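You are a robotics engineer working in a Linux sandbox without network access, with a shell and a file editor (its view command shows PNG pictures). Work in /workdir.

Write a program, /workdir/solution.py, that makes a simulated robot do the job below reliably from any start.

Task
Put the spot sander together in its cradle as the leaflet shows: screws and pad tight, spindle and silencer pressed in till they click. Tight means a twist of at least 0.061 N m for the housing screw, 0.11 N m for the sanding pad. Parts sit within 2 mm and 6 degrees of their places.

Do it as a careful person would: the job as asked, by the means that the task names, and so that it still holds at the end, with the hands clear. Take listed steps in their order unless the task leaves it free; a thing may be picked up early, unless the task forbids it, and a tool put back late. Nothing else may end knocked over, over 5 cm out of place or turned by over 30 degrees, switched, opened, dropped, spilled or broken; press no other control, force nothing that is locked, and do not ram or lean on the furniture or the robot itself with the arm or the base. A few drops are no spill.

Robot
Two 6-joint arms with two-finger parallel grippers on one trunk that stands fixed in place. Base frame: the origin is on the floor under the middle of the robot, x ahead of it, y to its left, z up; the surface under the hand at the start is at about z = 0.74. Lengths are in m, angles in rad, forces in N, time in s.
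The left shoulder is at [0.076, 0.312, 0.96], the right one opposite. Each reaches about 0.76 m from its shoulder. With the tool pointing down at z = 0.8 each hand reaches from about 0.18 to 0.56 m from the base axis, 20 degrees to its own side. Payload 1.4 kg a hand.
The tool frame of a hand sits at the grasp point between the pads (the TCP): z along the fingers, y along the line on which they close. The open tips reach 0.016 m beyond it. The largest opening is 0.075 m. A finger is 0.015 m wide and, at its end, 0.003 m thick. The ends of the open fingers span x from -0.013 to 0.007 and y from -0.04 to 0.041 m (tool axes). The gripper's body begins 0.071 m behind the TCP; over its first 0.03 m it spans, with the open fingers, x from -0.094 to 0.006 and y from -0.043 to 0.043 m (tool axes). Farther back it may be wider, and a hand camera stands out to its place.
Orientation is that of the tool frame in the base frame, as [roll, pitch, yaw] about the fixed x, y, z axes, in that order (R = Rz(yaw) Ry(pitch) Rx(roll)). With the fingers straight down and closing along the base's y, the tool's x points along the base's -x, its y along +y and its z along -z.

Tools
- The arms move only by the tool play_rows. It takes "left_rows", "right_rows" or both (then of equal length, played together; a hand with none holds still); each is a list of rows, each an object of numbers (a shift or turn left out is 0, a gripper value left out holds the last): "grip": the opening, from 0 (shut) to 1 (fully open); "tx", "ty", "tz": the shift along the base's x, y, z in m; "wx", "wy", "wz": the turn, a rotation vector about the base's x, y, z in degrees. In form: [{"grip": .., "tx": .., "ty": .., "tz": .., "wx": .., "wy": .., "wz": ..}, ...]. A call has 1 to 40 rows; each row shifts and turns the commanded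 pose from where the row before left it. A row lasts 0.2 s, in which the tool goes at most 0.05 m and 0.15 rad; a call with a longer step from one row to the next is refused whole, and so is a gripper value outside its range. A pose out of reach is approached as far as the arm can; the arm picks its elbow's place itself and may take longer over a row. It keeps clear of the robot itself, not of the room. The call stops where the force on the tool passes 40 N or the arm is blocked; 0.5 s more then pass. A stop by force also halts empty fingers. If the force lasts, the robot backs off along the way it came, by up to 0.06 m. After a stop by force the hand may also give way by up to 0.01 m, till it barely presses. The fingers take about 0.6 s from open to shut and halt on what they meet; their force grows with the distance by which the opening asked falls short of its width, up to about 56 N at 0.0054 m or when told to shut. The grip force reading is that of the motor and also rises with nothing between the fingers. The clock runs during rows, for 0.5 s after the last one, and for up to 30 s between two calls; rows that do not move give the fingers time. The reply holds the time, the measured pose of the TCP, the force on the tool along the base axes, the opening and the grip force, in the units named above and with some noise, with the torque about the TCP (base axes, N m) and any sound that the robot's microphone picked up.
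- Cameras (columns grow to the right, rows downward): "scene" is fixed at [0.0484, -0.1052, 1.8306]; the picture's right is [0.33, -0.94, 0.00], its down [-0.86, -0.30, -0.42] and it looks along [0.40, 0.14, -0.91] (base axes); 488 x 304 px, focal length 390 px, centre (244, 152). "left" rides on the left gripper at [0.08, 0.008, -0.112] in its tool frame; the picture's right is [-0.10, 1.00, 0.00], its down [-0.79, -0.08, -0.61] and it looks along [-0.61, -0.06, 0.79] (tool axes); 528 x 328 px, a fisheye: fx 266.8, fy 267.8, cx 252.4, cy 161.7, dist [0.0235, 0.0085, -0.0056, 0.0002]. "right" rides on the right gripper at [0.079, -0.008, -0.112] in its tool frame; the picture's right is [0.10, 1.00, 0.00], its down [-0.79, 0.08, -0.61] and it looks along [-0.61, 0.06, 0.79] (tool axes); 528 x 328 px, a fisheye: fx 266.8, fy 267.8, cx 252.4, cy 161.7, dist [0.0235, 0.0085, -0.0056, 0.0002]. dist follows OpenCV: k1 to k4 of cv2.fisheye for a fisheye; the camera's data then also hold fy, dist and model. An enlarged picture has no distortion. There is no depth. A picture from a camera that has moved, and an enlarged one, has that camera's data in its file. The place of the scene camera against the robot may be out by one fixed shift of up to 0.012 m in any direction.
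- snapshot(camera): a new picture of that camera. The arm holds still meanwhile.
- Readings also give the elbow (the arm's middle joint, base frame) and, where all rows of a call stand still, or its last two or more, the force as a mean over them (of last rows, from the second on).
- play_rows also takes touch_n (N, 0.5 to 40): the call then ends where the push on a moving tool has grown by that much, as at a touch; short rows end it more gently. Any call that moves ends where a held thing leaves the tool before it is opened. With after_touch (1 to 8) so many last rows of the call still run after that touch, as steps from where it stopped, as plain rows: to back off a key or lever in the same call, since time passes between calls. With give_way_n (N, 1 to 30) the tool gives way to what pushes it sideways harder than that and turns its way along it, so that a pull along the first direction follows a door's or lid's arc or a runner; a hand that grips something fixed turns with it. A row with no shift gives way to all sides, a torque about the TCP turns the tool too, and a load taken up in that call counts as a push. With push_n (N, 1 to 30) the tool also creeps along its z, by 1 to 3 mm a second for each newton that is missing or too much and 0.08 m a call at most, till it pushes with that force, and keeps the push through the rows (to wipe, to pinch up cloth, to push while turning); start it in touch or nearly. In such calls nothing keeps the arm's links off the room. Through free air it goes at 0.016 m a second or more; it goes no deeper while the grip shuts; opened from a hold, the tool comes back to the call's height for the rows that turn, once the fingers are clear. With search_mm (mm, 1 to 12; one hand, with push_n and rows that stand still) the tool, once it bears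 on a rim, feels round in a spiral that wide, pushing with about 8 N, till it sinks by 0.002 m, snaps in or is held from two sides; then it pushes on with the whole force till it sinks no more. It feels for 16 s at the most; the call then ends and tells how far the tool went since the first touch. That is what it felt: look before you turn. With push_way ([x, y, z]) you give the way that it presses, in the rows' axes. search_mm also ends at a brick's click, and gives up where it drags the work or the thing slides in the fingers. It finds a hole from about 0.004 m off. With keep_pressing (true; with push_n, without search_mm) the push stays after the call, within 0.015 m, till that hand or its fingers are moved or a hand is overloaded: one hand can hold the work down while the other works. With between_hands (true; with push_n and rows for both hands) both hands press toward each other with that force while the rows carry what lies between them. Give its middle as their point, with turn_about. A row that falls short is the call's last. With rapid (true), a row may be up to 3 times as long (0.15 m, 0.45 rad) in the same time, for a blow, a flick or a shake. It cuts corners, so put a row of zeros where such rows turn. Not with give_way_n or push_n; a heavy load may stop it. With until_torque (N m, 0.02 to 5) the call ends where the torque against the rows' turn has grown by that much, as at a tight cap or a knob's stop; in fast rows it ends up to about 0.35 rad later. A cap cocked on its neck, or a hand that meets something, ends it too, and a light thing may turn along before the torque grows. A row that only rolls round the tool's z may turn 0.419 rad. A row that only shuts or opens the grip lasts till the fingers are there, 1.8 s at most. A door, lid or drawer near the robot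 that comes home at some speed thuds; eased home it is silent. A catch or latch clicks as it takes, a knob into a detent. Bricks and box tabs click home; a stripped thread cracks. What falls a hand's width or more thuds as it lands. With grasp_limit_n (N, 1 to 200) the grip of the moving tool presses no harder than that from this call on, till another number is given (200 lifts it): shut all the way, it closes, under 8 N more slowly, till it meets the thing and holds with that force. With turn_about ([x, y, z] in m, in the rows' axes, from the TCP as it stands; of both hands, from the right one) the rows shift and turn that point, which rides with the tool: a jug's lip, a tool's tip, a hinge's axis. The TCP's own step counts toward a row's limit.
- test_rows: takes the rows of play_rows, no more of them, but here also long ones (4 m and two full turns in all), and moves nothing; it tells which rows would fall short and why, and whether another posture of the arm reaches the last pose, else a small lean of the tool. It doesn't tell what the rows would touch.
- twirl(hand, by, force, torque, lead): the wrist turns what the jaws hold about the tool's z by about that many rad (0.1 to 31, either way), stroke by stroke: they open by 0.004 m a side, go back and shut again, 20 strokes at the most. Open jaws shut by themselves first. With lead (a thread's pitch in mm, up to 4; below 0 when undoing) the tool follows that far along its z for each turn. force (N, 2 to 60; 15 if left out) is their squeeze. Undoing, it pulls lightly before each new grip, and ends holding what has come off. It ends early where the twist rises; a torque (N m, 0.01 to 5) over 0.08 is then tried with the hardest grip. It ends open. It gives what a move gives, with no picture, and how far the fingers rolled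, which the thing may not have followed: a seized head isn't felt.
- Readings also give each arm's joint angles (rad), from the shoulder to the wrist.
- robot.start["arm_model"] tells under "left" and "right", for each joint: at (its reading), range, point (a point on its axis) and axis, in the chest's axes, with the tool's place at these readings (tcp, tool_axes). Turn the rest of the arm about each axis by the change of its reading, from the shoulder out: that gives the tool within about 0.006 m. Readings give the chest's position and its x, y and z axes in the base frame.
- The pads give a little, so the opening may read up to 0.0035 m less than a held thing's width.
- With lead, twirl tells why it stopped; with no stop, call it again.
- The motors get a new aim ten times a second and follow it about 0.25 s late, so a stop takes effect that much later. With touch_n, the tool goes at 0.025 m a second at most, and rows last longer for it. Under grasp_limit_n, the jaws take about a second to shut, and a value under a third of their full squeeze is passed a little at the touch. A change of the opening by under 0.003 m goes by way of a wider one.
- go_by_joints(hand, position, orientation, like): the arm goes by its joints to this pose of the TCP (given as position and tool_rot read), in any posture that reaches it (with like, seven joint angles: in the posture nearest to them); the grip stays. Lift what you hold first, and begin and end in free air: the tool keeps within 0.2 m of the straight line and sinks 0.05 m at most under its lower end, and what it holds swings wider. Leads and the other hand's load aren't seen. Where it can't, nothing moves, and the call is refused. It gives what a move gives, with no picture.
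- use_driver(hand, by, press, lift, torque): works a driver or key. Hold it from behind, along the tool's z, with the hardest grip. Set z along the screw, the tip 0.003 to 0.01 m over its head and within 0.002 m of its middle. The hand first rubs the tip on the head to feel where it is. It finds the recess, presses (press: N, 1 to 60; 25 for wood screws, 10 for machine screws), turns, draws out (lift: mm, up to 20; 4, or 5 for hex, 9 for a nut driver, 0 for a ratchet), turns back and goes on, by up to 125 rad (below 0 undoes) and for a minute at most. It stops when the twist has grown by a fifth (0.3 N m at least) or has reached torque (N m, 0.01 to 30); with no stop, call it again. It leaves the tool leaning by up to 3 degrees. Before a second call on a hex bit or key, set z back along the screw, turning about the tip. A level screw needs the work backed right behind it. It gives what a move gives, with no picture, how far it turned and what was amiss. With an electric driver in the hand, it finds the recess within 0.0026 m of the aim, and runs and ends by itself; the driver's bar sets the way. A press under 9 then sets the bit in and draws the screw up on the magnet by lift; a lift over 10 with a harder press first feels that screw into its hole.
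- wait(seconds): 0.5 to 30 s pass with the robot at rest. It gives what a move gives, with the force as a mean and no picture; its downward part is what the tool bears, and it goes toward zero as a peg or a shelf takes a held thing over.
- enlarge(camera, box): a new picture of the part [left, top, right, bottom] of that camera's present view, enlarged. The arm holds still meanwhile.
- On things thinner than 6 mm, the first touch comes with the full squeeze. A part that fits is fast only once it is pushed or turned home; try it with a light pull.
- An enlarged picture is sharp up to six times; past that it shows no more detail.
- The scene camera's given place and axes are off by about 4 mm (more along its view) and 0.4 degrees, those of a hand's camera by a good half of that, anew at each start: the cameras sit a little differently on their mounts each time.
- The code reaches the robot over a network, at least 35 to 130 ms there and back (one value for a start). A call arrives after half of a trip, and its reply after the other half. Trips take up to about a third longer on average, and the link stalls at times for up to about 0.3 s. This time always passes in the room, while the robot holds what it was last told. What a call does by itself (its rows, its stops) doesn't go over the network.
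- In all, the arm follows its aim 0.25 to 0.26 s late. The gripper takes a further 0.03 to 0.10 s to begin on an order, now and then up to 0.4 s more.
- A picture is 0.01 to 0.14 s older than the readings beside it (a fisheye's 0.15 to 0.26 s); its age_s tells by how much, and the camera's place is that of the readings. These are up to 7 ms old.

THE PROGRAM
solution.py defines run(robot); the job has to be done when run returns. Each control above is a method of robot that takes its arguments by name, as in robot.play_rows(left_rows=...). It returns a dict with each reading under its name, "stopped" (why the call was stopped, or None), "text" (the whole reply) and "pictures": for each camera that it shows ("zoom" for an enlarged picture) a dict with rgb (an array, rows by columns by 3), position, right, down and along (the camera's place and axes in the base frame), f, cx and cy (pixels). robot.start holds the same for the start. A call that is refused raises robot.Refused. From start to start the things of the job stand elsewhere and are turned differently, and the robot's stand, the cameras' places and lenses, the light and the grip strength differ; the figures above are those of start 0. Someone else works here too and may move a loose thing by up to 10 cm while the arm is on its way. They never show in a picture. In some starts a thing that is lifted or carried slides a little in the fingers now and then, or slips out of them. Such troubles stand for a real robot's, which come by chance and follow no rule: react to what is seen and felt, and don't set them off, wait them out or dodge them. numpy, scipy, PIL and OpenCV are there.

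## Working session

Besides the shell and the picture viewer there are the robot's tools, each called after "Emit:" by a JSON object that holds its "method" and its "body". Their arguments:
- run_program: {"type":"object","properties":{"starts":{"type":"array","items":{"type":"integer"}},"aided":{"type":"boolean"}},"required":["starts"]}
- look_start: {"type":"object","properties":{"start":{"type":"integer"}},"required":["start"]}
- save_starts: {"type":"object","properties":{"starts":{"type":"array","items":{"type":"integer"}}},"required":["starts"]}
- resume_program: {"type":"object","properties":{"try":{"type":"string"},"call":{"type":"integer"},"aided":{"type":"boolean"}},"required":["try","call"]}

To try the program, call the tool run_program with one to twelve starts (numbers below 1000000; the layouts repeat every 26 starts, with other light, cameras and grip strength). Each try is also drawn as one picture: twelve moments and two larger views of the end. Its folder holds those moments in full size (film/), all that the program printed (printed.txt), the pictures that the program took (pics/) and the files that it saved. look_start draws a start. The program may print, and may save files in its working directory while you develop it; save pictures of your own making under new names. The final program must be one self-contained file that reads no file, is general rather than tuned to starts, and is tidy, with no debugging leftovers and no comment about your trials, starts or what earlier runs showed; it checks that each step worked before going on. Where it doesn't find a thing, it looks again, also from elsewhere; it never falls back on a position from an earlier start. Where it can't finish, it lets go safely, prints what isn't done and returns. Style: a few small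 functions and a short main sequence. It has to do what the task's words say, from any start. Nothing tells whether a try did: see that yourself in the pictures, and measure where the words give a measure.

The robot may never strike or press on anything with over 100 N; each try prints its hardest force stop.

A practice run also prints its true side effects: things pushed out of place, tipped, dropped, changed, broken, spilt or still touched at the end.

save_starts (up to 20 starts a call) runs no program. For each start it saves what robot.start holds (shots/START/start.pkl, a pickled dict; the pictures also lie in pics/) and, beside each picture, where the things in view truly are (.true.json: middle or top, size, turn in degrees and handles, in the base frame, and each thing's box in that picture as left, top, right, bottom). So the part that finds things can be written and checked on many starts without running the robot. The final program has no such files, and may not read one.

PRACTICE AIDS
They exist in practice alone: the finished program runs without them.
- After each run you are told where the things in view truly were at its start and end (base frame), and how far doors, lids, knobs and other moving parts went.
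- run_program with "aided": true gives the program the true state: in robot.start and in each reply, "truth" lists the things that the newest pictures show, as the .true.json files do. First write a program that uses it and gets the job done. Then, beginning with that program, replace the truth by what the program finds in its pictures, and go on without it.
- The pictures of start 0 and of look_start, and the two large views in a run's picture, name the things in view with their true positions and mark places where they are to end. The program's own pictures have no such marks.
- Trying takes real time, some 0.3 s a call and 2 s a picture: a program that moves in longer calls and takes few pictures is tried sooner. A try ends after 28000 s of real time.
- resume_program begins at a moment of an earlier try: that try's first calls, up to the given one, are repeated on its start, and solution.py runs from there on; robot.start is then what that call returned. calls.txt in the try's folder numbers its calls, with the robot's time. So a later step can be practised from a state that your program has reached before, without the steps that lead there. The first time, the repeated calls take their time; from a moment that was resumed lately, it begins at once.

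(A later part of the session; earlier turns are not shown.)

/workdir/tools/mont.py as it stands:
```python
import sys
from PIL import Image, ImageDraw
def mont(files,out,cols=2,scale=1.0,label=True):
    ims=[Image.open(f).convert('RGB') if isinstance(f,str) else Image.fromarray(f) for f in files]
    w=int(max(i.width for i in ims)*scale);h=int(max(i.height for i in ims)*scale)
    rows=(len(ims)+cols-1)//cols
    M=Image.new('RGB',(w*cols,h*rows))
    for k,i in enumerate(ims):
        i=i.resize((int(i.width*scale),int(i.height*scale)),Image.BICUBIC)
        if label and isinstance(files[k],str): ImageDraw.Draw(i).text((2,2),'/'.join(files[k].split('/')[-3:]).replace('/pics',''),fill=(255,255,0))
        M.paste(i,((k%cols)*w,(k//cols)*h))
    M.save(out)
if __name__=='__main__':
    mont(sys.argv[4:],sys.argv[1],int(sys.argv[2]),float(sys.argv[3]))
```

View /workdir/v/a.png

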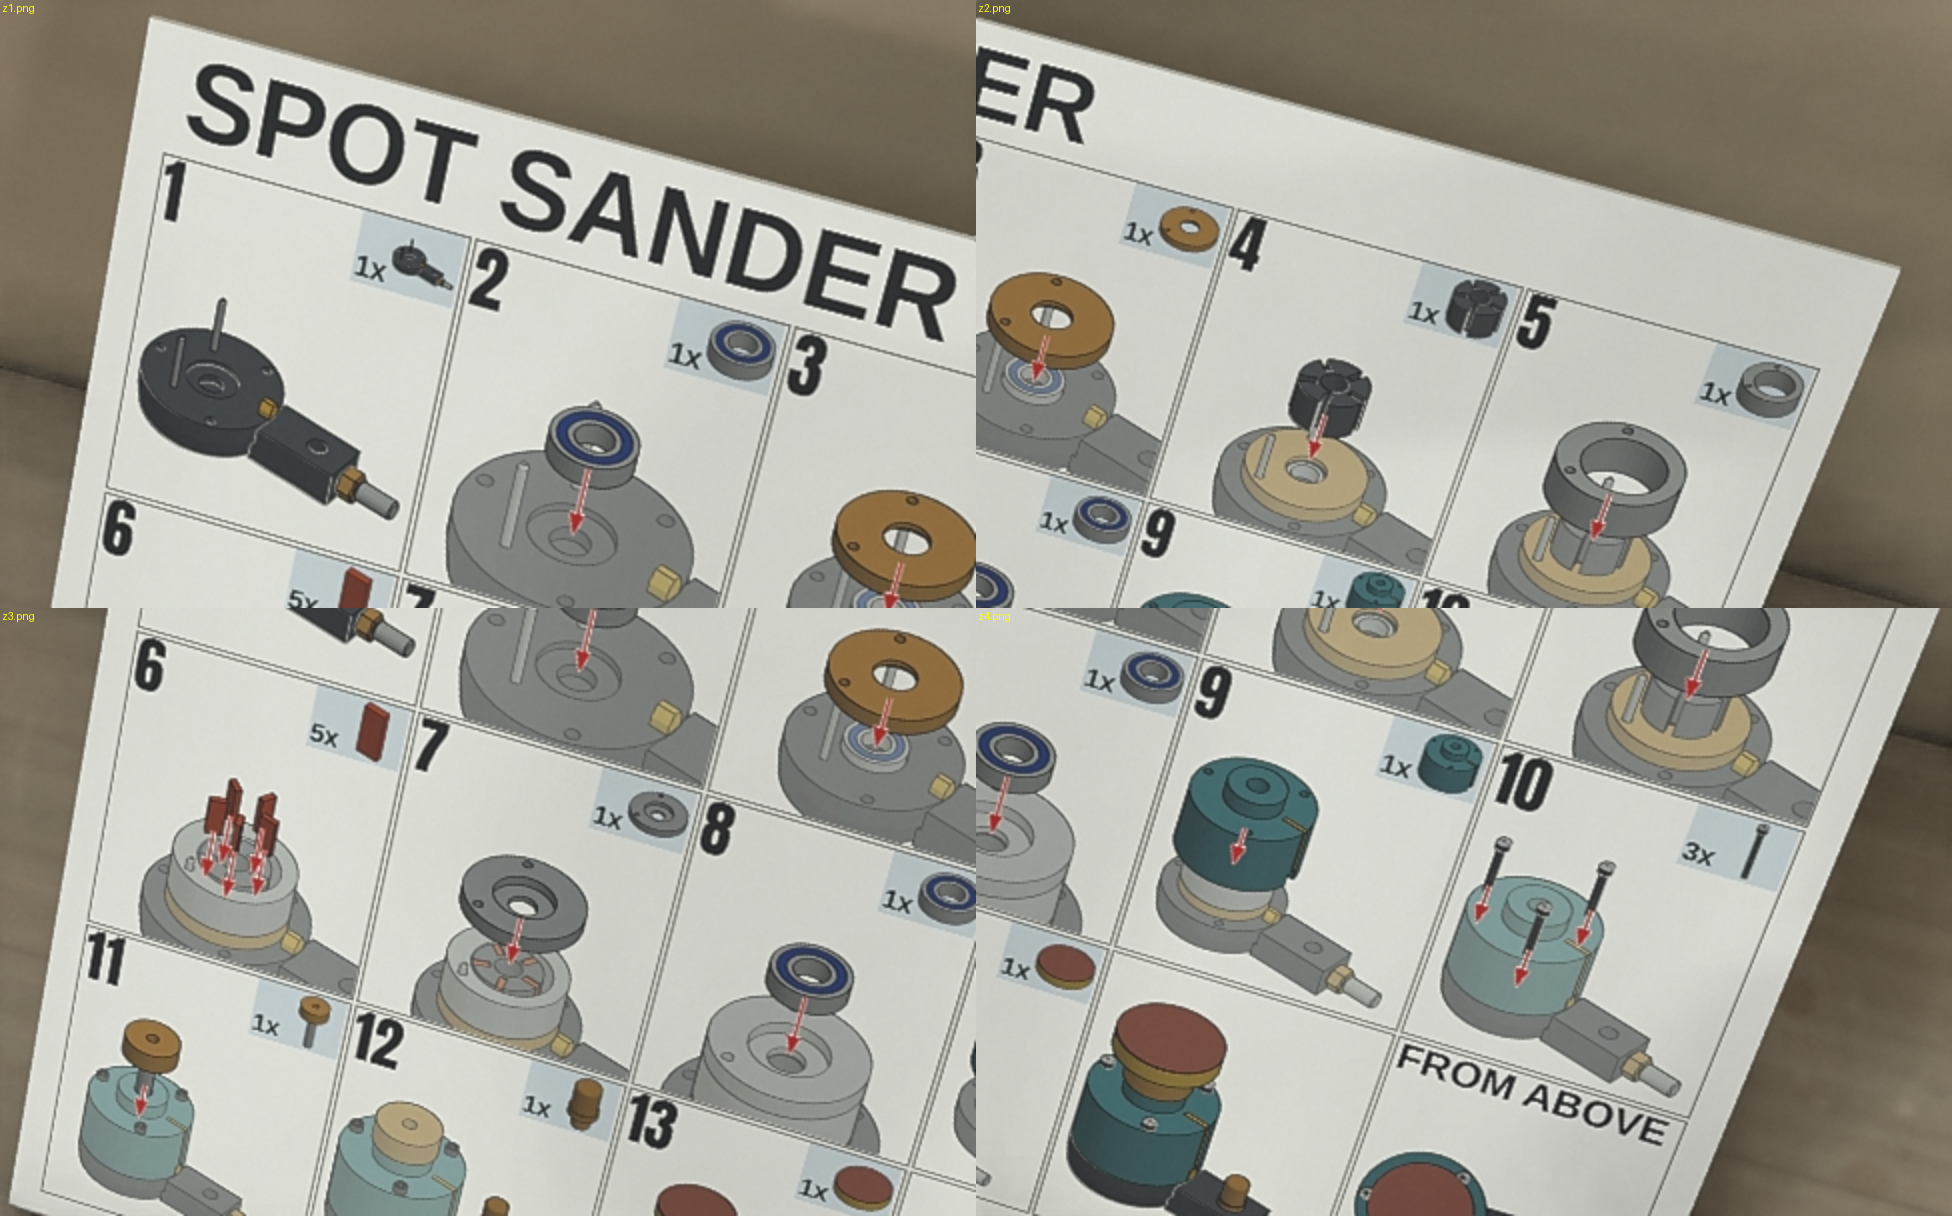

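View /workdir/v/b.png

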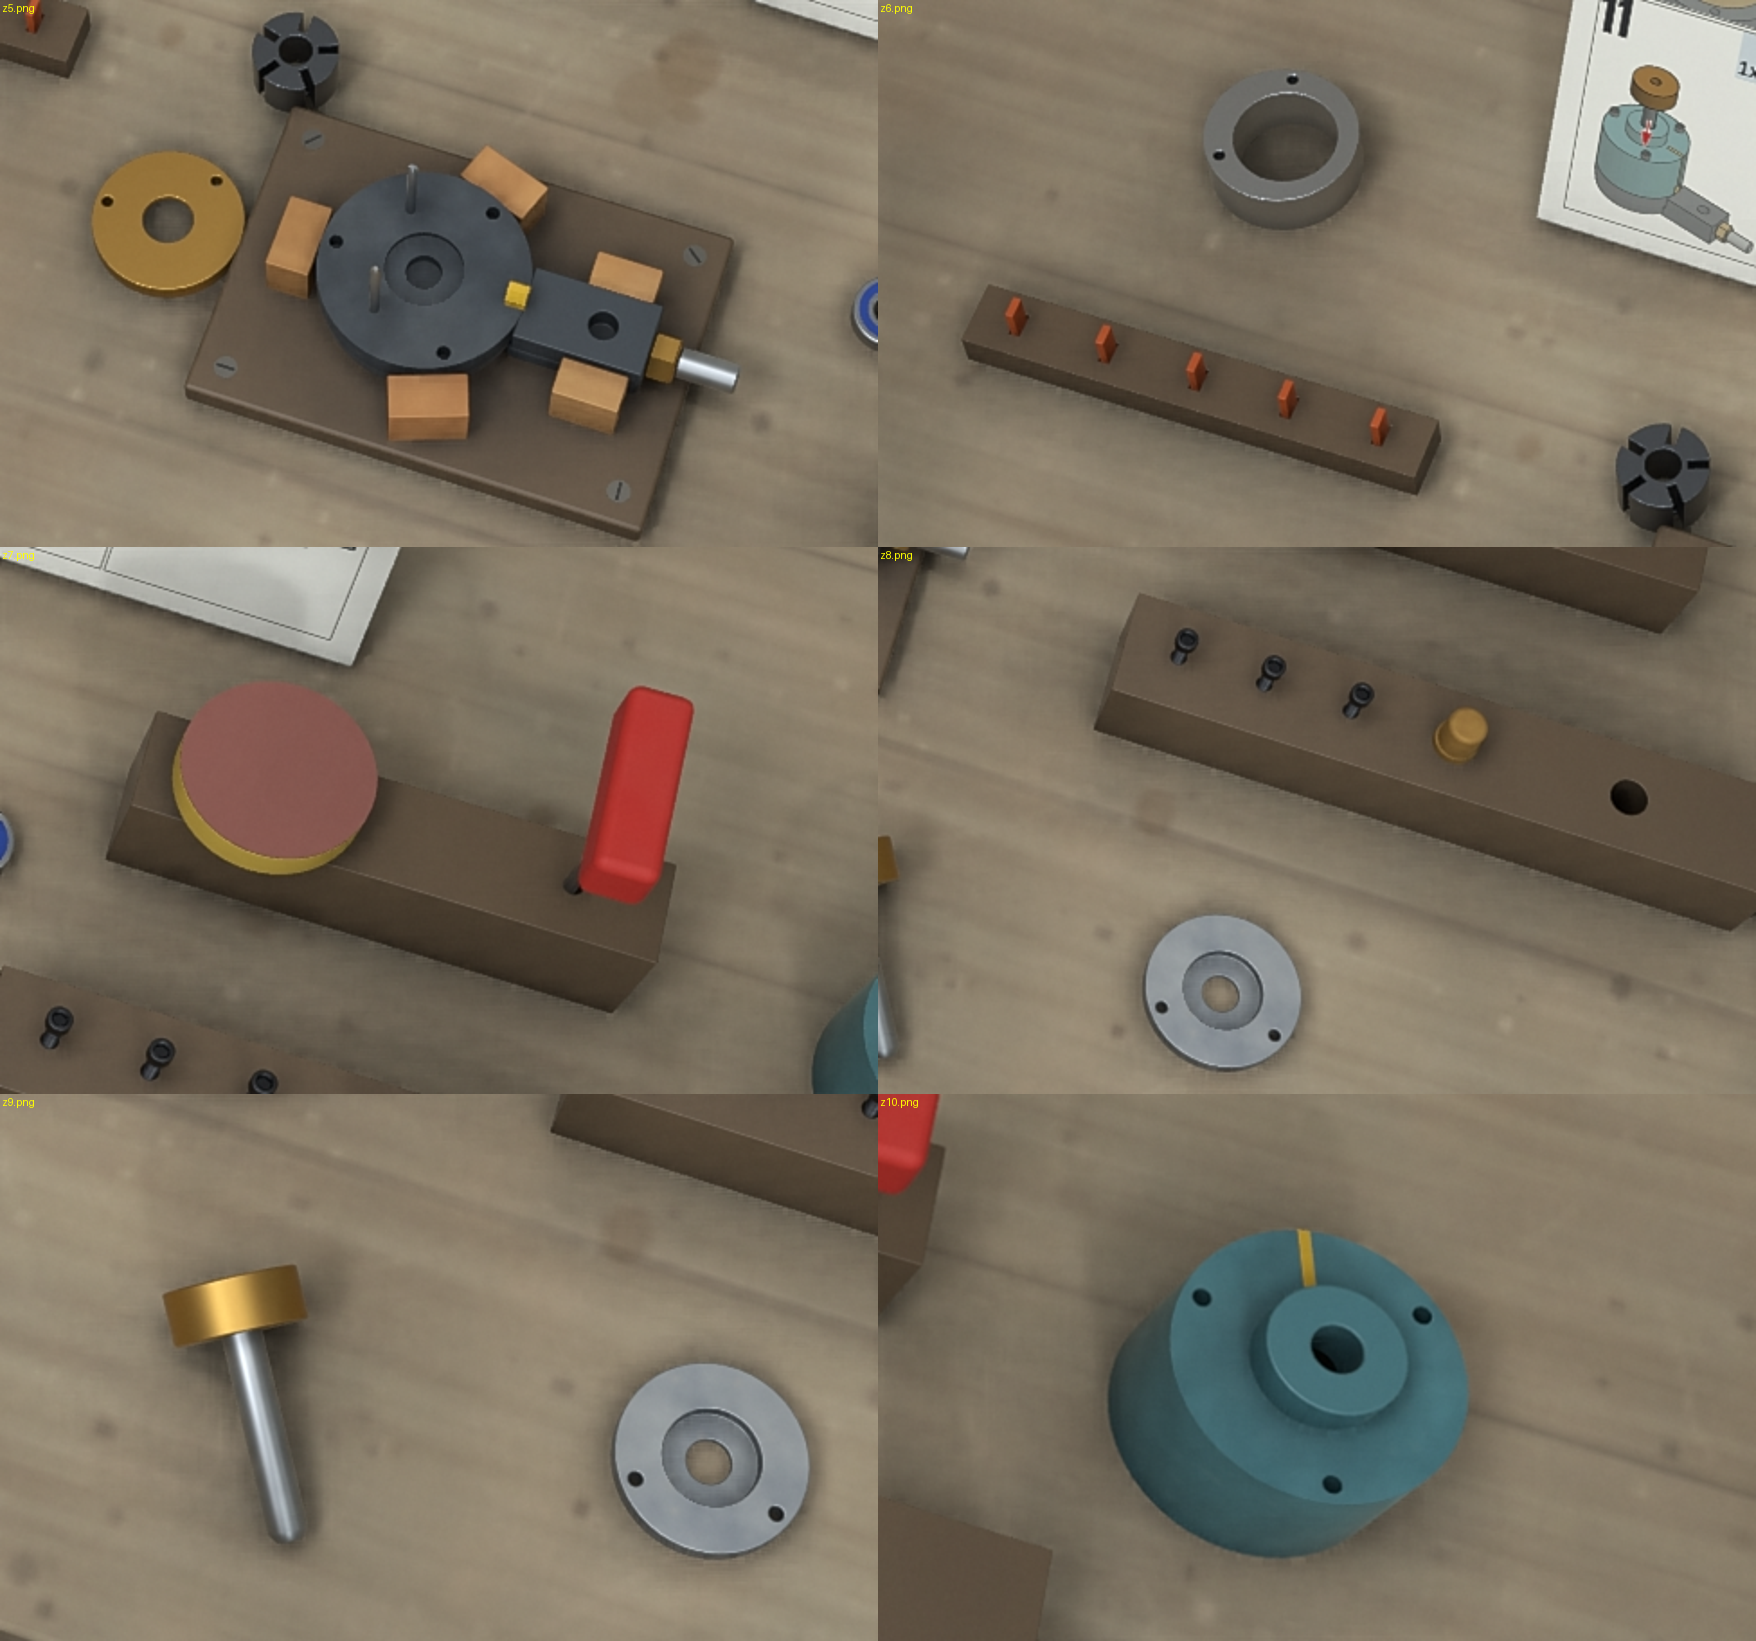

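View /workdir/runs/002_start0/film.png

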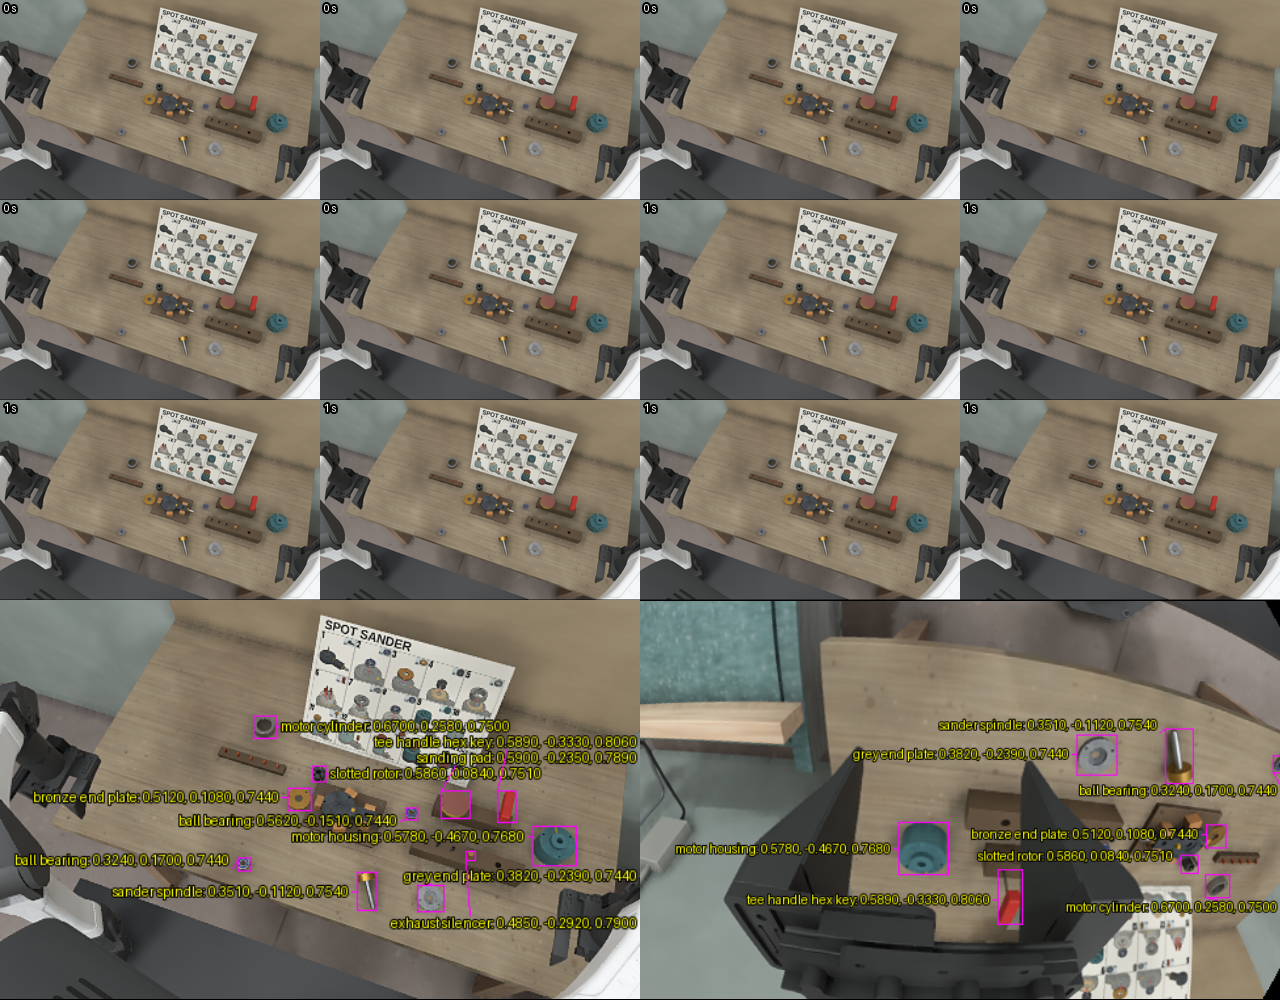

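```bash
cd /workdir; cat > tools/lay.py <<'E'
import pickle,sys,json,numpy as np
sys.path.insert(0,'tools')
from mont import mont
ims=[]
for s in range(20):
    d=pickle.load(open(f'shots/{s}/start.pkl','rb'))
    ims.append(d['pictures']['scene']['rgb'])
    p=d['pictures']['scene']
    print(s,p['position'],p['along'],p['right'],p['f'],d['chest position'],d['left_position'],d['right_position'])
mont(ims[:12],'v/a.png',3,1.3)
mont(ims[12:],'v/b.png',3,1.3)
for s in range(20):
    T={}
    t=json.load(open(f'shots/{s}/pics/000_scene.true.json'))['things']
    print(s,'; '.join(f"{x['name'].split()[0][:3]+x['name'].split()[-1][:4]} {x['centre'][0]:.2f},{x['centre'][1]:.2f},{x['centre'][2]:.3f} y{x['yaw']:.0f} t{x['tilt']}" for x in t))
E
python3 tools/lay.py
```

```text
0 [ 0.0484 -0.1052  1.8306] [ 0.4015  0.1394 -0.9052] [ 0.328  -0.9447  0.    ] 389.8 [-0.0001, -0.0002, 0.9599] [0.2536, 0.4732, 0.9741] [0.2695, -0.4502, 1.0057]
1 [0.0311 0.3681 1.6798] [ 0.3794 -0.4737 -0.7948] [-0.7806 -0.6251  0.    ] 417.6 [-0.0001, 0.0002, 0.96] [0.2851, 0.4253, 0.973] [0.2325, -0.4963, 0.9742]
2 [0.1956 0.8671 1.1034] [ 0.2784 -0.9175 -0.2841] [-0.9569 -0.2904  0.    ] 397.0 [0.0, -0.0003, 0.96] [0.3419, 0.1984, 0.9754] [0.2759, -0.446, 0.9752]
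3 [ 0.1366 -0.1003  1.8074] [ 0.2252  0.1367 -0.9647] [ 0.5188 -0.8549  0.    ] 326.3 [-0.0002, 0.0002, 0.9601] [0.263, 0.4595, 1.0267] [0.2594, -0.4635, 0.9738]
4 [0.0961 0.4357 1.6904] [ 0.3357 -0.4551 -0.8248] [-0.8047 -0.5936  0.    ] 417.6 [-0.0001, 0.0001, 0.96] [0.2662, 0.46, 0.9743] [0.3431, -0.1968, 0.9756]
5 [0.1349 0.9082 1.094 ] [ 0.3617 -0.8954 -0.2597] [-0.9272 -0.3745  0.    ] 417.6 [0.0001, 0.0, 0.9599] [0.2342, 0.4933, 1.0084] [0.2854, -0.4276, 1.0017]
6 [ 0.1691 -0.0179  1.8652] [ 0.205  -0.0385 -0.978 ] [-0.1847 -0.9828  0.    ] 359.3 [0.0, 0.0001, 0.9599] [0.29, 0.42, 0.9751] [0.2277, -0.5015, 0.974]
7 [0.1888 0.9375 1.1465] [ 0.2679 -0.9053 -0.3295] [-0.9589 -0.2838  0.    ] 396.8 [-0.0, 0.0002, 0.96] [0.2259, 0.4978, 0.9949] [0.2904, -0.4213, 1.0034]
8 [0.2056 0.2702 1.7639] [ 0.2172 -0.2798 -0.9352] [-0.7899 -0.6132  0.    ] 395.6 [-0.0001, -0.0, 0.9602] [0.2805, 0.4341, 0.9741] [0.339, -0.2017, 0.9756]
9 [0.3226 0.9313 1.1698] [ 0.1838 -0.9258 -0.3303] [-0.9809 -0.1948  0.    ] 417.6 [-0.0001, -0.0001, 0.96] [0.2529, 0.4743, 0.9738] [0.2698, -0.4503, 1.0257]
10 [ 0.0612 -0.0628  1.8051] [ 0.3786  0.0882 -0.9213] [ 0.2268 -0.974   0.    ] 368.8 [0.0002, 0.0001, 0.9599] [0.2585, 0.4674, 0.9742] [0.2652, -0.455, 0.9739]
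11 [0.098  0.4175 1.6999] [ 0.2985 -0.3395 -0.892 ] [-0.751  -0.6603  0.    ] 314.1 [0.0001, 0.0, 0.9598] [0.2564, 0.4693, 0.9738] [0.2677, -0.4567, 0.9735]
12 [0.1608 0.7989 1.196 ] [ 0.3603 -0.8473 -0.3903] [-0.9203 -0.3913  0.    ] 386.0 [-0.0001, -0.0001, 0.9601] [0.3168, 0.1095, 0.9755] [0.2624, -0.4653, 1.0216]
13 [0.209  0.6416 1.5801] [ 0.2715 -0.6337 -0.7244] [-0.9192 -0.3938  0.    ] 417.6 [0.0001, -0.0001, 0.9599] [0.2638, 0.4636, 0.9741] [0.2918, -0.1621, 0.9759]
14 [-0.0948  0.0417  2.1478] [ 0.3484 -0.092  -0.9328] [-0.2554 -0.9668  0.    ] 417.6 [0.0, 0.0001, 0.9599] [0.2644, 0.4565, 1.0077] [0.2577, -0.4648, 1.023]
15 [ 0.2104 -0.0468  1.8738] [ 0.2222 -0.0194 -0.9748] [-0.087  -0.9962  0.    ] 375.3 [0.0001, 0.0, 0.96] [0.2886, 0.4212, 0.9738] [0.2269, -0.4969, 1.0319]
16 [0.0049 0.0305 2.18  ] [ 0.3284 -0.0588 -0.9427] [-0.1763 -0.9843  0.    ] 417.6 [-0.0, -0.0001, 0.9601] [0.2609, 0.4652, 0.9739] [0.2642, -0.4619, 0.976]
17 [0.2868 0.8313 1.1544] [ 0.1938 -0.9165 -0.35  ] [-0.9784 -0.2069  0.    ] 381.9 [-0.0001, 0.0001, 0.96] [0.3193, 0.1, 0.9758] [0.249, -0.4761, 0.9737]
18 [ 0.0747 -0.0269  1.8092] [ 0.3702  0.0268 -0.9286] [ 0.0723 -0.9974  0.    ] 359.5 [0.0, 0.0001, 0.96] [0.2642, 0.4589, 0.9739] [0.2611, -0.4679, 0.9744]
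19 [-0.072  -0.8859  1.1338] [ 0.5369  0.7673 -0.3507] [ 0.8193 -0.5733  0.    ] 417.6 [0.0001, 0.0, 0.9601] [0.2824, 0.4296, 0.9755] [0.3395, -0.2009, 0.9755]
0 balbear 0.32,0.17,0.744 y142 t0; balbear 0.56,-0.15,0.744 y-36 t0; broplat 0.51,0.11,0.744 y-149 t0; sloroto 0.59,0.08,0.751 y-70 t0; motcyli 0.67,0.26,0.750 y-108 t0; greplat 0.38,-0.24,0.744 y5 t0; mothous 0.58,-0.47,0.768 y14 t0; houscre 0.48,-0.19,0.777 y-90 t0; houscre 0.48,-0.22,0.777 y-90 t0; houscre 0.48,-0.25,0.777 y-90 t0; sanspin 0.35,-0.11,0.754 y113 t76; exhsile 0.48,-0.29,0.790 y-90 t0; sanpad 0.59,-0.23,0.789 y-90 t0; teekey 0.59,-0.33,0.806 y-90 t2
1 balbear 0.32,-0.04,0.744 y178 t0; balbear 0.61,-0.18,0.744 y131 t0; broplat 0.44,0.13,0.744 y-71 t0; sloroto 0.54,0.08,0.751 y165 t0; motcyli 0.38,0.04,0.750 y103 t0; greplat 0.33,-0.31,0.744 y-66 t0; mothous 0.39,-0.44,0.768 y-148 t0; houscre 0.48,-0.24,0.777 y-90 t0; houscre 0.48,-0.27,0.777 y-90 t0; houscre 0.48,-0.30,0.777 y-90 t0; sanspin 0.40,-0.31,0.754 y175 t76; exhsile 0.48,-0.34,0.790 y-90 t0; sanpad 0.59,-0.28,0.789 y-90 t0; teekey 0.59,-0.38,0.806 y-90 t2
2 balbear 0.38,0.15,0.744 y22 t0; balbear 0.32,0.05,0.744 y34 t0; broplat 0.40,0.00,0.744 y-16 t0; sloroto 0.47,0.15,0.751 y128 t0; motcyli 0.46,0.37,0.750 y-48 t0; rotvane 0.57,0.32,0.757 y0 t0; rotvane 0.57,0.28,0.757 y0 t0; greplat 0.55,-0.17,0.744 y-174 t0; mothous 0.43,-0.43,0.768 y37 t0; houscre 0.48,-0.19,0.777 y-90 t0; houscre 0.48,-0.22,0.777 y-90 t0; houscre 0.48,-0.25,0.777 y-90 t0; sanspin 0.57,-0.38,0.754 y58 t76; exhsile 0.48,-0.29,0.790 y-90 t0; sanpad 0.59,-0.23,0.789 y-90 t0; sanhead 0.51,-0.03,0.782 y-90 t0
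3 balbear 0.40,0.20,0.744 y-166 t0; balbear 0.56,-0.15,0.744 y95 t0; broplat 0.62,0.04,0.744 y-45 t0; sloroto 0.67,0.26,0.751 y34 t0; motcyli 0.40,0.04,0.750 y126 t0; greplat 0.35,-0.06,0.744 y153 t0; mothous 0.40,-0.38,0.768 y-102 t0; houscre 0.48,-0.19,0.777 y-90 t0; houscre 0.48,-0.22,0.777 y-90 t0; houscre 0.48,-0.25,0.777 y-90 t0; sanspin 0.38,-0.21,0.754 y-162 t76; exhsile 0.48,-0.29,0.790 y-90 t0; sanpad 0.59,-0.23,0.789 y-90 t0; teekey 0.59,-0.33,0.806 y-90 t2
4 balbear 0.54,0.10,0.744 y90 t0; balbear 0.61,-0.15,0.744 y71 t0; broplat 0.34,0.10,0.744 y23 t0; sloroto 0.46,0.09,0.751 y133 t0; motcyli 0.48,0.31,0.750 y-176 t0; rotvane 0.57,0.27,0.757 y0 t0; rotvane 0.57,0.23,0.757 y0 t0; greplat 0.42,-0.08,0.744 y70 t0; mothous 0.37,-0.44,0.768 y82 t0; houscre 0.48,-0.24,0.777 y-90 t0; houscre 0.48,-0.27,0.777 y-90 t0; houscre 0.48,-0.30,0.777 y-90 t0; sanspin 0.38,-0.25,0.754 y107 t76; exhsile 0.48,-0.34,0.790 y-90 t0; sanpad 0.59,-0.28,0.789 y-90 t0; sanhead 0.51,-0.08,0.782 y-90 t0
5 balbear 0.46,0.33,0.744 y63 t0; balbear 0.36,-0.44,0.744 y-169 t0; broplat 0.65,0.31,0.744 y147 t0; sloroto 0.57,0.15,0.751 y-93 t0; motcyli 0.39,0.21,0.750 y-26 t0; rotvane 0.57,0.37,0.757 y0 t0; rotvane 0.57,0.33,0.757 y0 t0; greplat 0.34,0.03,0.744 y105 t0; mothous 0.61,-0.39,0.768 y-102 t0; houscre 0.48,-0.14,0.777 y-90 t0; houscre 0.48,-0.17,0.777 y-90 t0; houscre 0.48,-0.20,0.777 y-90 t0; sanspin 0.38,-0.28,0.754 y148 t76; exhsile 0.48,-0.24,0.790 y-90 t0; sanpad 0.59,-0.18,0.789 y-90 t0; teekey 0.59,-0.28,0.806 y-90 t2
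6 balbear 0.31,-0.05,0.744 y9 t0; balbear 0.37,0.12,0.744 y178 t0; broplat 0.62,0.05,0.744 y0 t0; sloroto 0.60,-0.16,0.751 y111 t0; motcyli 0.45,0.17,0.750 y27 t0; greplat 0.40,-0.28,0.744 y62 t0; mothous 0.38,-0.53,0.768 y-76 t0; houscre 0.48,-0.29,0.777 y-90 t0; houscre 0.48,-0.32,0.777 y-90 t0; houscre 0.48,-0.35,0.777 y-90 t0; sanspin 0.32,-0.43,0.754 y-42 t76; exhsile 0.48,-0.39,0.790 y-90 t0; sanpad 0.59,-0.34,0.789 y-90 t0; teekey 0.59,-0.43,0.806 y-90 t2
7 balbear 0.48,0.46,0.744 y-178 t0; balbear 0.63,0.03,0.744 y109 t0; broplat 0.35,0.36,0.744 y141 t0; sloroto 0.31,0.25,0.751 y-91 t0; motcyli 0.41,-0.00,0.750 y-115 t0; rotvane 0.57,0.42,0.757 y0 t0; greplat 0.29,0.04,0.744 y-138 t0; mothous 0.37,-0.18,0.768 y78 t0; houscre 0.48,-0.09,0.777 y-90 t0; houscre 0.48,-0.12,0.777 y-90 t0; houscre 0.48,-0.15,0.777 y-90 t0; sanspin 0.61,-0.07,0.754 y-149 t77; exhsile 0.48,-0.19,0.790 y-90 t0; sanpad 0.59,-0.14,0.789 y-90 t0; teekey 0.59,-0.23,0.806 y-90 t2
8 balbear 0.43,-0.05,0.744 y-56 t0; balbear 0.34,-0.29,0.744 y107 t0; broplat 0.41,0.31,0.744 y25 t0; sloroto 0.61,0.13,0.751 y-14 t0; motcyli 0.51,0.13,0.750 y-174 t0; greplat 0.37,-0.15,0.744 y-114 t0; mothous 0.35,-0.38,0.768 y16 t0; houscre 0.48,-0.24,0.777 y-90 t0; houscre 0.48,-0.27,0.777 y-90 t0; houscre 0.48,-0.30,0.777 y-90 t0; sanspin 0.41,-0.25,0.754 y22 t76; exhsile 0.48,-0.34,0.790 y-90 t0; sanpad 0.59,-0.28,0.789 y-90 t0; sanhead 0.51,-0.08,0.782 y-90 t0; teekey 0.59,-0.38,0.806 y-90 t2
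9 balbear 0.41,0.20,0.744 y-178 t0; balbear 0.57,-0.14,0.744 y132 t0; broplat 0.70,0.37,0.744 y59 t0; sloroto 0.46,0.35,0.751 y163 t0; motcyli 0.49,0.23,0.750 y162 t0; rotvane 0.57,0.32,0.757 y0 t0; greplat 0.41,0.10,0.744 y-132 t0; mothous 0.38,-0.41,0.768 y13 t0; houscre 0.48,-0.19,0.777 y-90 t0; houscre 0.48,-0.22,0.777 y-90 t0; houscre 0.48,-0.25,0.777 y-90 t0; sanspin 0.42,-0.15,0.754 y-79 t76; exhsile 0.48,-0.29,0.790 y-90 t0; sanpad 0.59,-0.23,0.789 y-90 t0; teekey 0.59,-0.33,0.806 y-90 t2
10 balbear 0.44,0.22,0.744 y-161 t0; balbear 0.45,0.11,0.744 y-165 t0; broplat 0.45,0.29,0.744 y17 t0; sloroto 0.48,0.37,0.751 y-119 t0; motcyli 0.36,0.13,0.750 y-137 t0; rotvane 0.57,0.32,0.757 y0 t0; rotvane 0.57,0.28,0.757 y0 t0; rotvane 0.57,0.25,0.757 y0 t0; greplat 0.36,-0.31,0.744 y-139 t0; mothous 0.54,-0.43,0.768 y-9 t0; houscre 0.48,-0.19,0.777 y-90 t0; houscre 0.48,-0.22,0.777 y-90 t0; houscre 0.48,-0.25,0.777 y-90 t0; sanspin 0.38,-0.16,0.754 y99 t76; exhsile 0.48,-0.29,0.790 y-90 t0; sanpad 0.59,-0.23,0.789 y-90 t0
11 balbear 0.48,0.12,0.744 y22 t0; balbear 0.32,0.13,0.744 y-35 t0; broplat 0.36,-0.01,0.744 y112 t0; sloroto 0.47,0.34,0.751 y130 t0; motcyli 0.75,0.27,0.750 y-165 t0; greplat 0.60,-0.06,0.744 y-75 t0; mothous 0.38,-0.41,0.768 y-71 t0; houscre 0.48,-0.19,0.777 y-90 t0; houscre 0.48,-0.22,0.777 y-90 t0; houscre 0.48,-0.25,0.777 y-90 t0; sanspin 0.35,-0.30,0.754 y-171 t76; exhsile 0.48,-0.29,0.790 y-90 t0; sanpad 0.59,-0.23,0.789 y-90 t0; teekey 0.59,-0.33,0.806 y-90 t2
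12 balbear 0.57,-0.12,0.744 y147 t0; balbear 0.36,-0.06,0.744 y-132 t0; broplat 0.40,0.07,0.744 y44 t0; sloroto 0.43,0.28,0.751 y146 t0; motcyli 0.54,0.38,0.750 y-91 t0; greplat 0.35,-0.20,0.744 y123 t0; mothous 0.41,-0.48,0.768 y119 t0; houscre 0.48,-0.19,0.777 y-90 t0; houscre 0.48,-0.22,0.777 y-90 t0; houscre 0.48,-0.25,0.777 y-90 t0; sanspin 0.32,-0.31,0.754 y74 t76; exhsile 0.48,-0.29,0.790 y-90 t0; sanpad 0.59,-0.23,0.789 y-90 t0; sanhead 0.51,-0.03,0.782 y-90 t0; teekey 0.59,-0.33,0.806 y-90 t2
13 balbear 0.52,0.13,0.744 y-64 t0; balbear 0.38,-0.36,0.744 y-46 t0; broplat 0.43,0.28,0.744 y82 t0; sloroto 0.62,0.33,0.751 y-135 t0; motcyli 0.44,0.14,0.750 y89 t0; greplat 0.40,-0.24,0.744 y45 t0; mothous 0.37,-0.46,0.768 y-91 t0; houscre 0.48,-0.19,0.777 y-90 t0; houscre 0.48,-0.22,0.777 y-90 t0; houscre 0.48,-0.25,0.777 y-90 t0; sanspin 0.60,-0.10,0.754 y-42 t76; exhsile 0.48,-0.29,0.790 y-90 t0; sanpad 0.59,-0.23,0.789 y-90 t0; sanhead 0.51,-0.03,0.782 y-90 t0; teekey 0.59,-0.33,0.806 y-90 t2
14 balbear 0.41,0.29,0.744 y-21 t0; balbear 0.36,-0.04,0.744 y57 t0; broplat 0.41,0.21,0.744 y-125 t0; sloroto 0.41,-0.20,0.751 y-99 t0; motcyli 0.46,0.12,0.750 y12 t0; greplat 0.41,-0.31,0.744 y9 t0; mothous 0.42,-0.50,0.768 y-41 t0; houscre 0.48,-0.24,0.777 y-90 t0; houscre 0.48,-0.27,0.777 y-90 t0; houscre 0.48,-0.30,0.777 y-90 t0; sanspin 0.38,-0.11,0.754 y22 t76; exhsile 0.48,-0.34,0.790 y-90 t0; sanpad 0.59,-0.28,0.789 y-90 t0; teekey 0.59,-0.38,0.806 y-90 t2
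15 balbear 0.50,0.24,0.744 y160 t0; balbear 0.42,-0.24,0.744 y-125 t0; broplat 0.41,0.09,0.744 y169 t0; sloroto 0.52,0.06,0.751 y56 t0; motcyli 0.41,-0.14,0.750 y38 t0; greplat 0.33,-0.13,0.744 y96 t0; mothous 0.37,-0.42,0.768 y88 t0; houscre 0.48,-0.29,0.777 y-90 t0; houscre 0.48,-0.32,0.777 y-90 t0; houscre 0.48,-0.35,0.777 y-90 t0; sanspin 0.40,-0.56,0.754 y45 t76; exhsile 0.48,-0.39,0.790 y-90 t0; sanpad 0.59,-0.34,0.789 y-90 t0; teekey 0.59,-0.43,0.806 y-90 t2
16 balbear 0.33,0.03,0.744 y20 t0; balbear 0.40,-0.06,0.744 y-14 t0; broplat 0.52,0.42,0.744 y25 t0; sloroto 0.63,-0.02,0.751 y-145 t0; motcyli 0.49,0.26,0.750 y-173 t0; greplat 0.33,-0.28,0.744 y129 t0; mothous 0.35,-0.15,0.768 y-118 t0; houscre 0.48,-0.19,0.777 y-90 t0; houscre 0.48,-0.22,0.777 y-90 t0; houscre 0.48,-0.25,0.777 y-90 t0; sanspin 0.53,-0.12,0.754 y-62 t77; exhsile 0.48,-0.29,0.790 y-90 t0; sanpad 0.59,-0.23,0.789 y-90 t0; teekey 0.59,-0.33,0.806 y-90 t2
17 balbear 0.35,-0.01,0.744 y176 t0; balbear 0.41,0.21,0.744 y19 t0; broplat 0.36,0.29,0.744 y49 t0; sloroto 0.48,0.12,0.751 y37 t0; motcyli 0.33,0.07,0.750 y7 t0; rotvane 0.57,0.32,0.757 y0 t0; rotvane 0.57,0.28,0.757 y0 t0; greplat 0.42,0.05,0.744 y81 t0; mothous 0.55,-0.49,0.768 y65 t0; houscre 0.48,-0.19,0.777 y-90 t0; houscre 0.48,-0.22,0.777 y-90 t0; houscre 0.48,-0.25,0.777 y-90 t0; sanspin 0.39,-0.24,0.754 y176 t76; exhsile 0.48,-0.29,0.790 y-90 t0; sanpad 0.59,-0.23,0.789 y-90 t0; sanhead 0.51,-0.03,0.782 y-90 t0
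18 balbear 0.41,-0.04,0.744 y75 t0; balbear 0.46,-0.47,0.744 y69 t0; broplat 0.60,0.06,0.744 y-102 t0; sloroto 0.32,0.15,0.751 y0 t0; motcyli 0.44,0.27,0.750 y-22 t0; rotvane 0.57,0.32,0.757 y0 t0; rotvane 0.57,0.28,0.757 y0 t0; rotvane 0.57,0.25,0.757 y0 t0; rotvane 0.57,0.22,0.757 y0 t0; rotvane 0.57,0.18,0.757 y0 t0; greplat 0.39,-0.29,0.744 y-157 t0; mothous 0.35,-0.45,0.768 y167 t0; houscre 0.48,-0.19,0.777 y-90 t0; houscre 0.48,-0.22,0.777 y-90 t0; houscre 0.48,-0.25,0.777 y-90 t0; sanspin 0.40,-0.14,0.754 y-123 t76
19 balbear 0.57,0.18,0.744 y-4 t0; balbear 0.28,-0.23,0.744 y81 t0; broplat 0.40,0.16,0.744 y-83 t0; sloroto 0.28,-0.03,0.751 y176 t0; motcyli 0.47,0.26,0.750 y-88 t0; rotvane 0.52,0.17,0.757 y0 t0; rotvane 0.52,0.13,0.757 y0 t0; greplat 0.55,-0.24,0.744 y-87 t0; mothous 0.32,-0.52,0.768 y-25 t0; houscre 0.43,-0.34,0.777 y-90 t0; houscre 0.43,-0.37,0.777 y-90 t0; houscre 0.43,-0.40,0.777 y-90 t0; sanspin 0.31,-0.32,0.754 y-160 t76; exhsile 0.43,-0.44,0.790 y-90 t0; sanpad 0.54,-0.39,0.789 y-90 t0; sanhead 0.46,-0.18,0.782 y-90 t0
```

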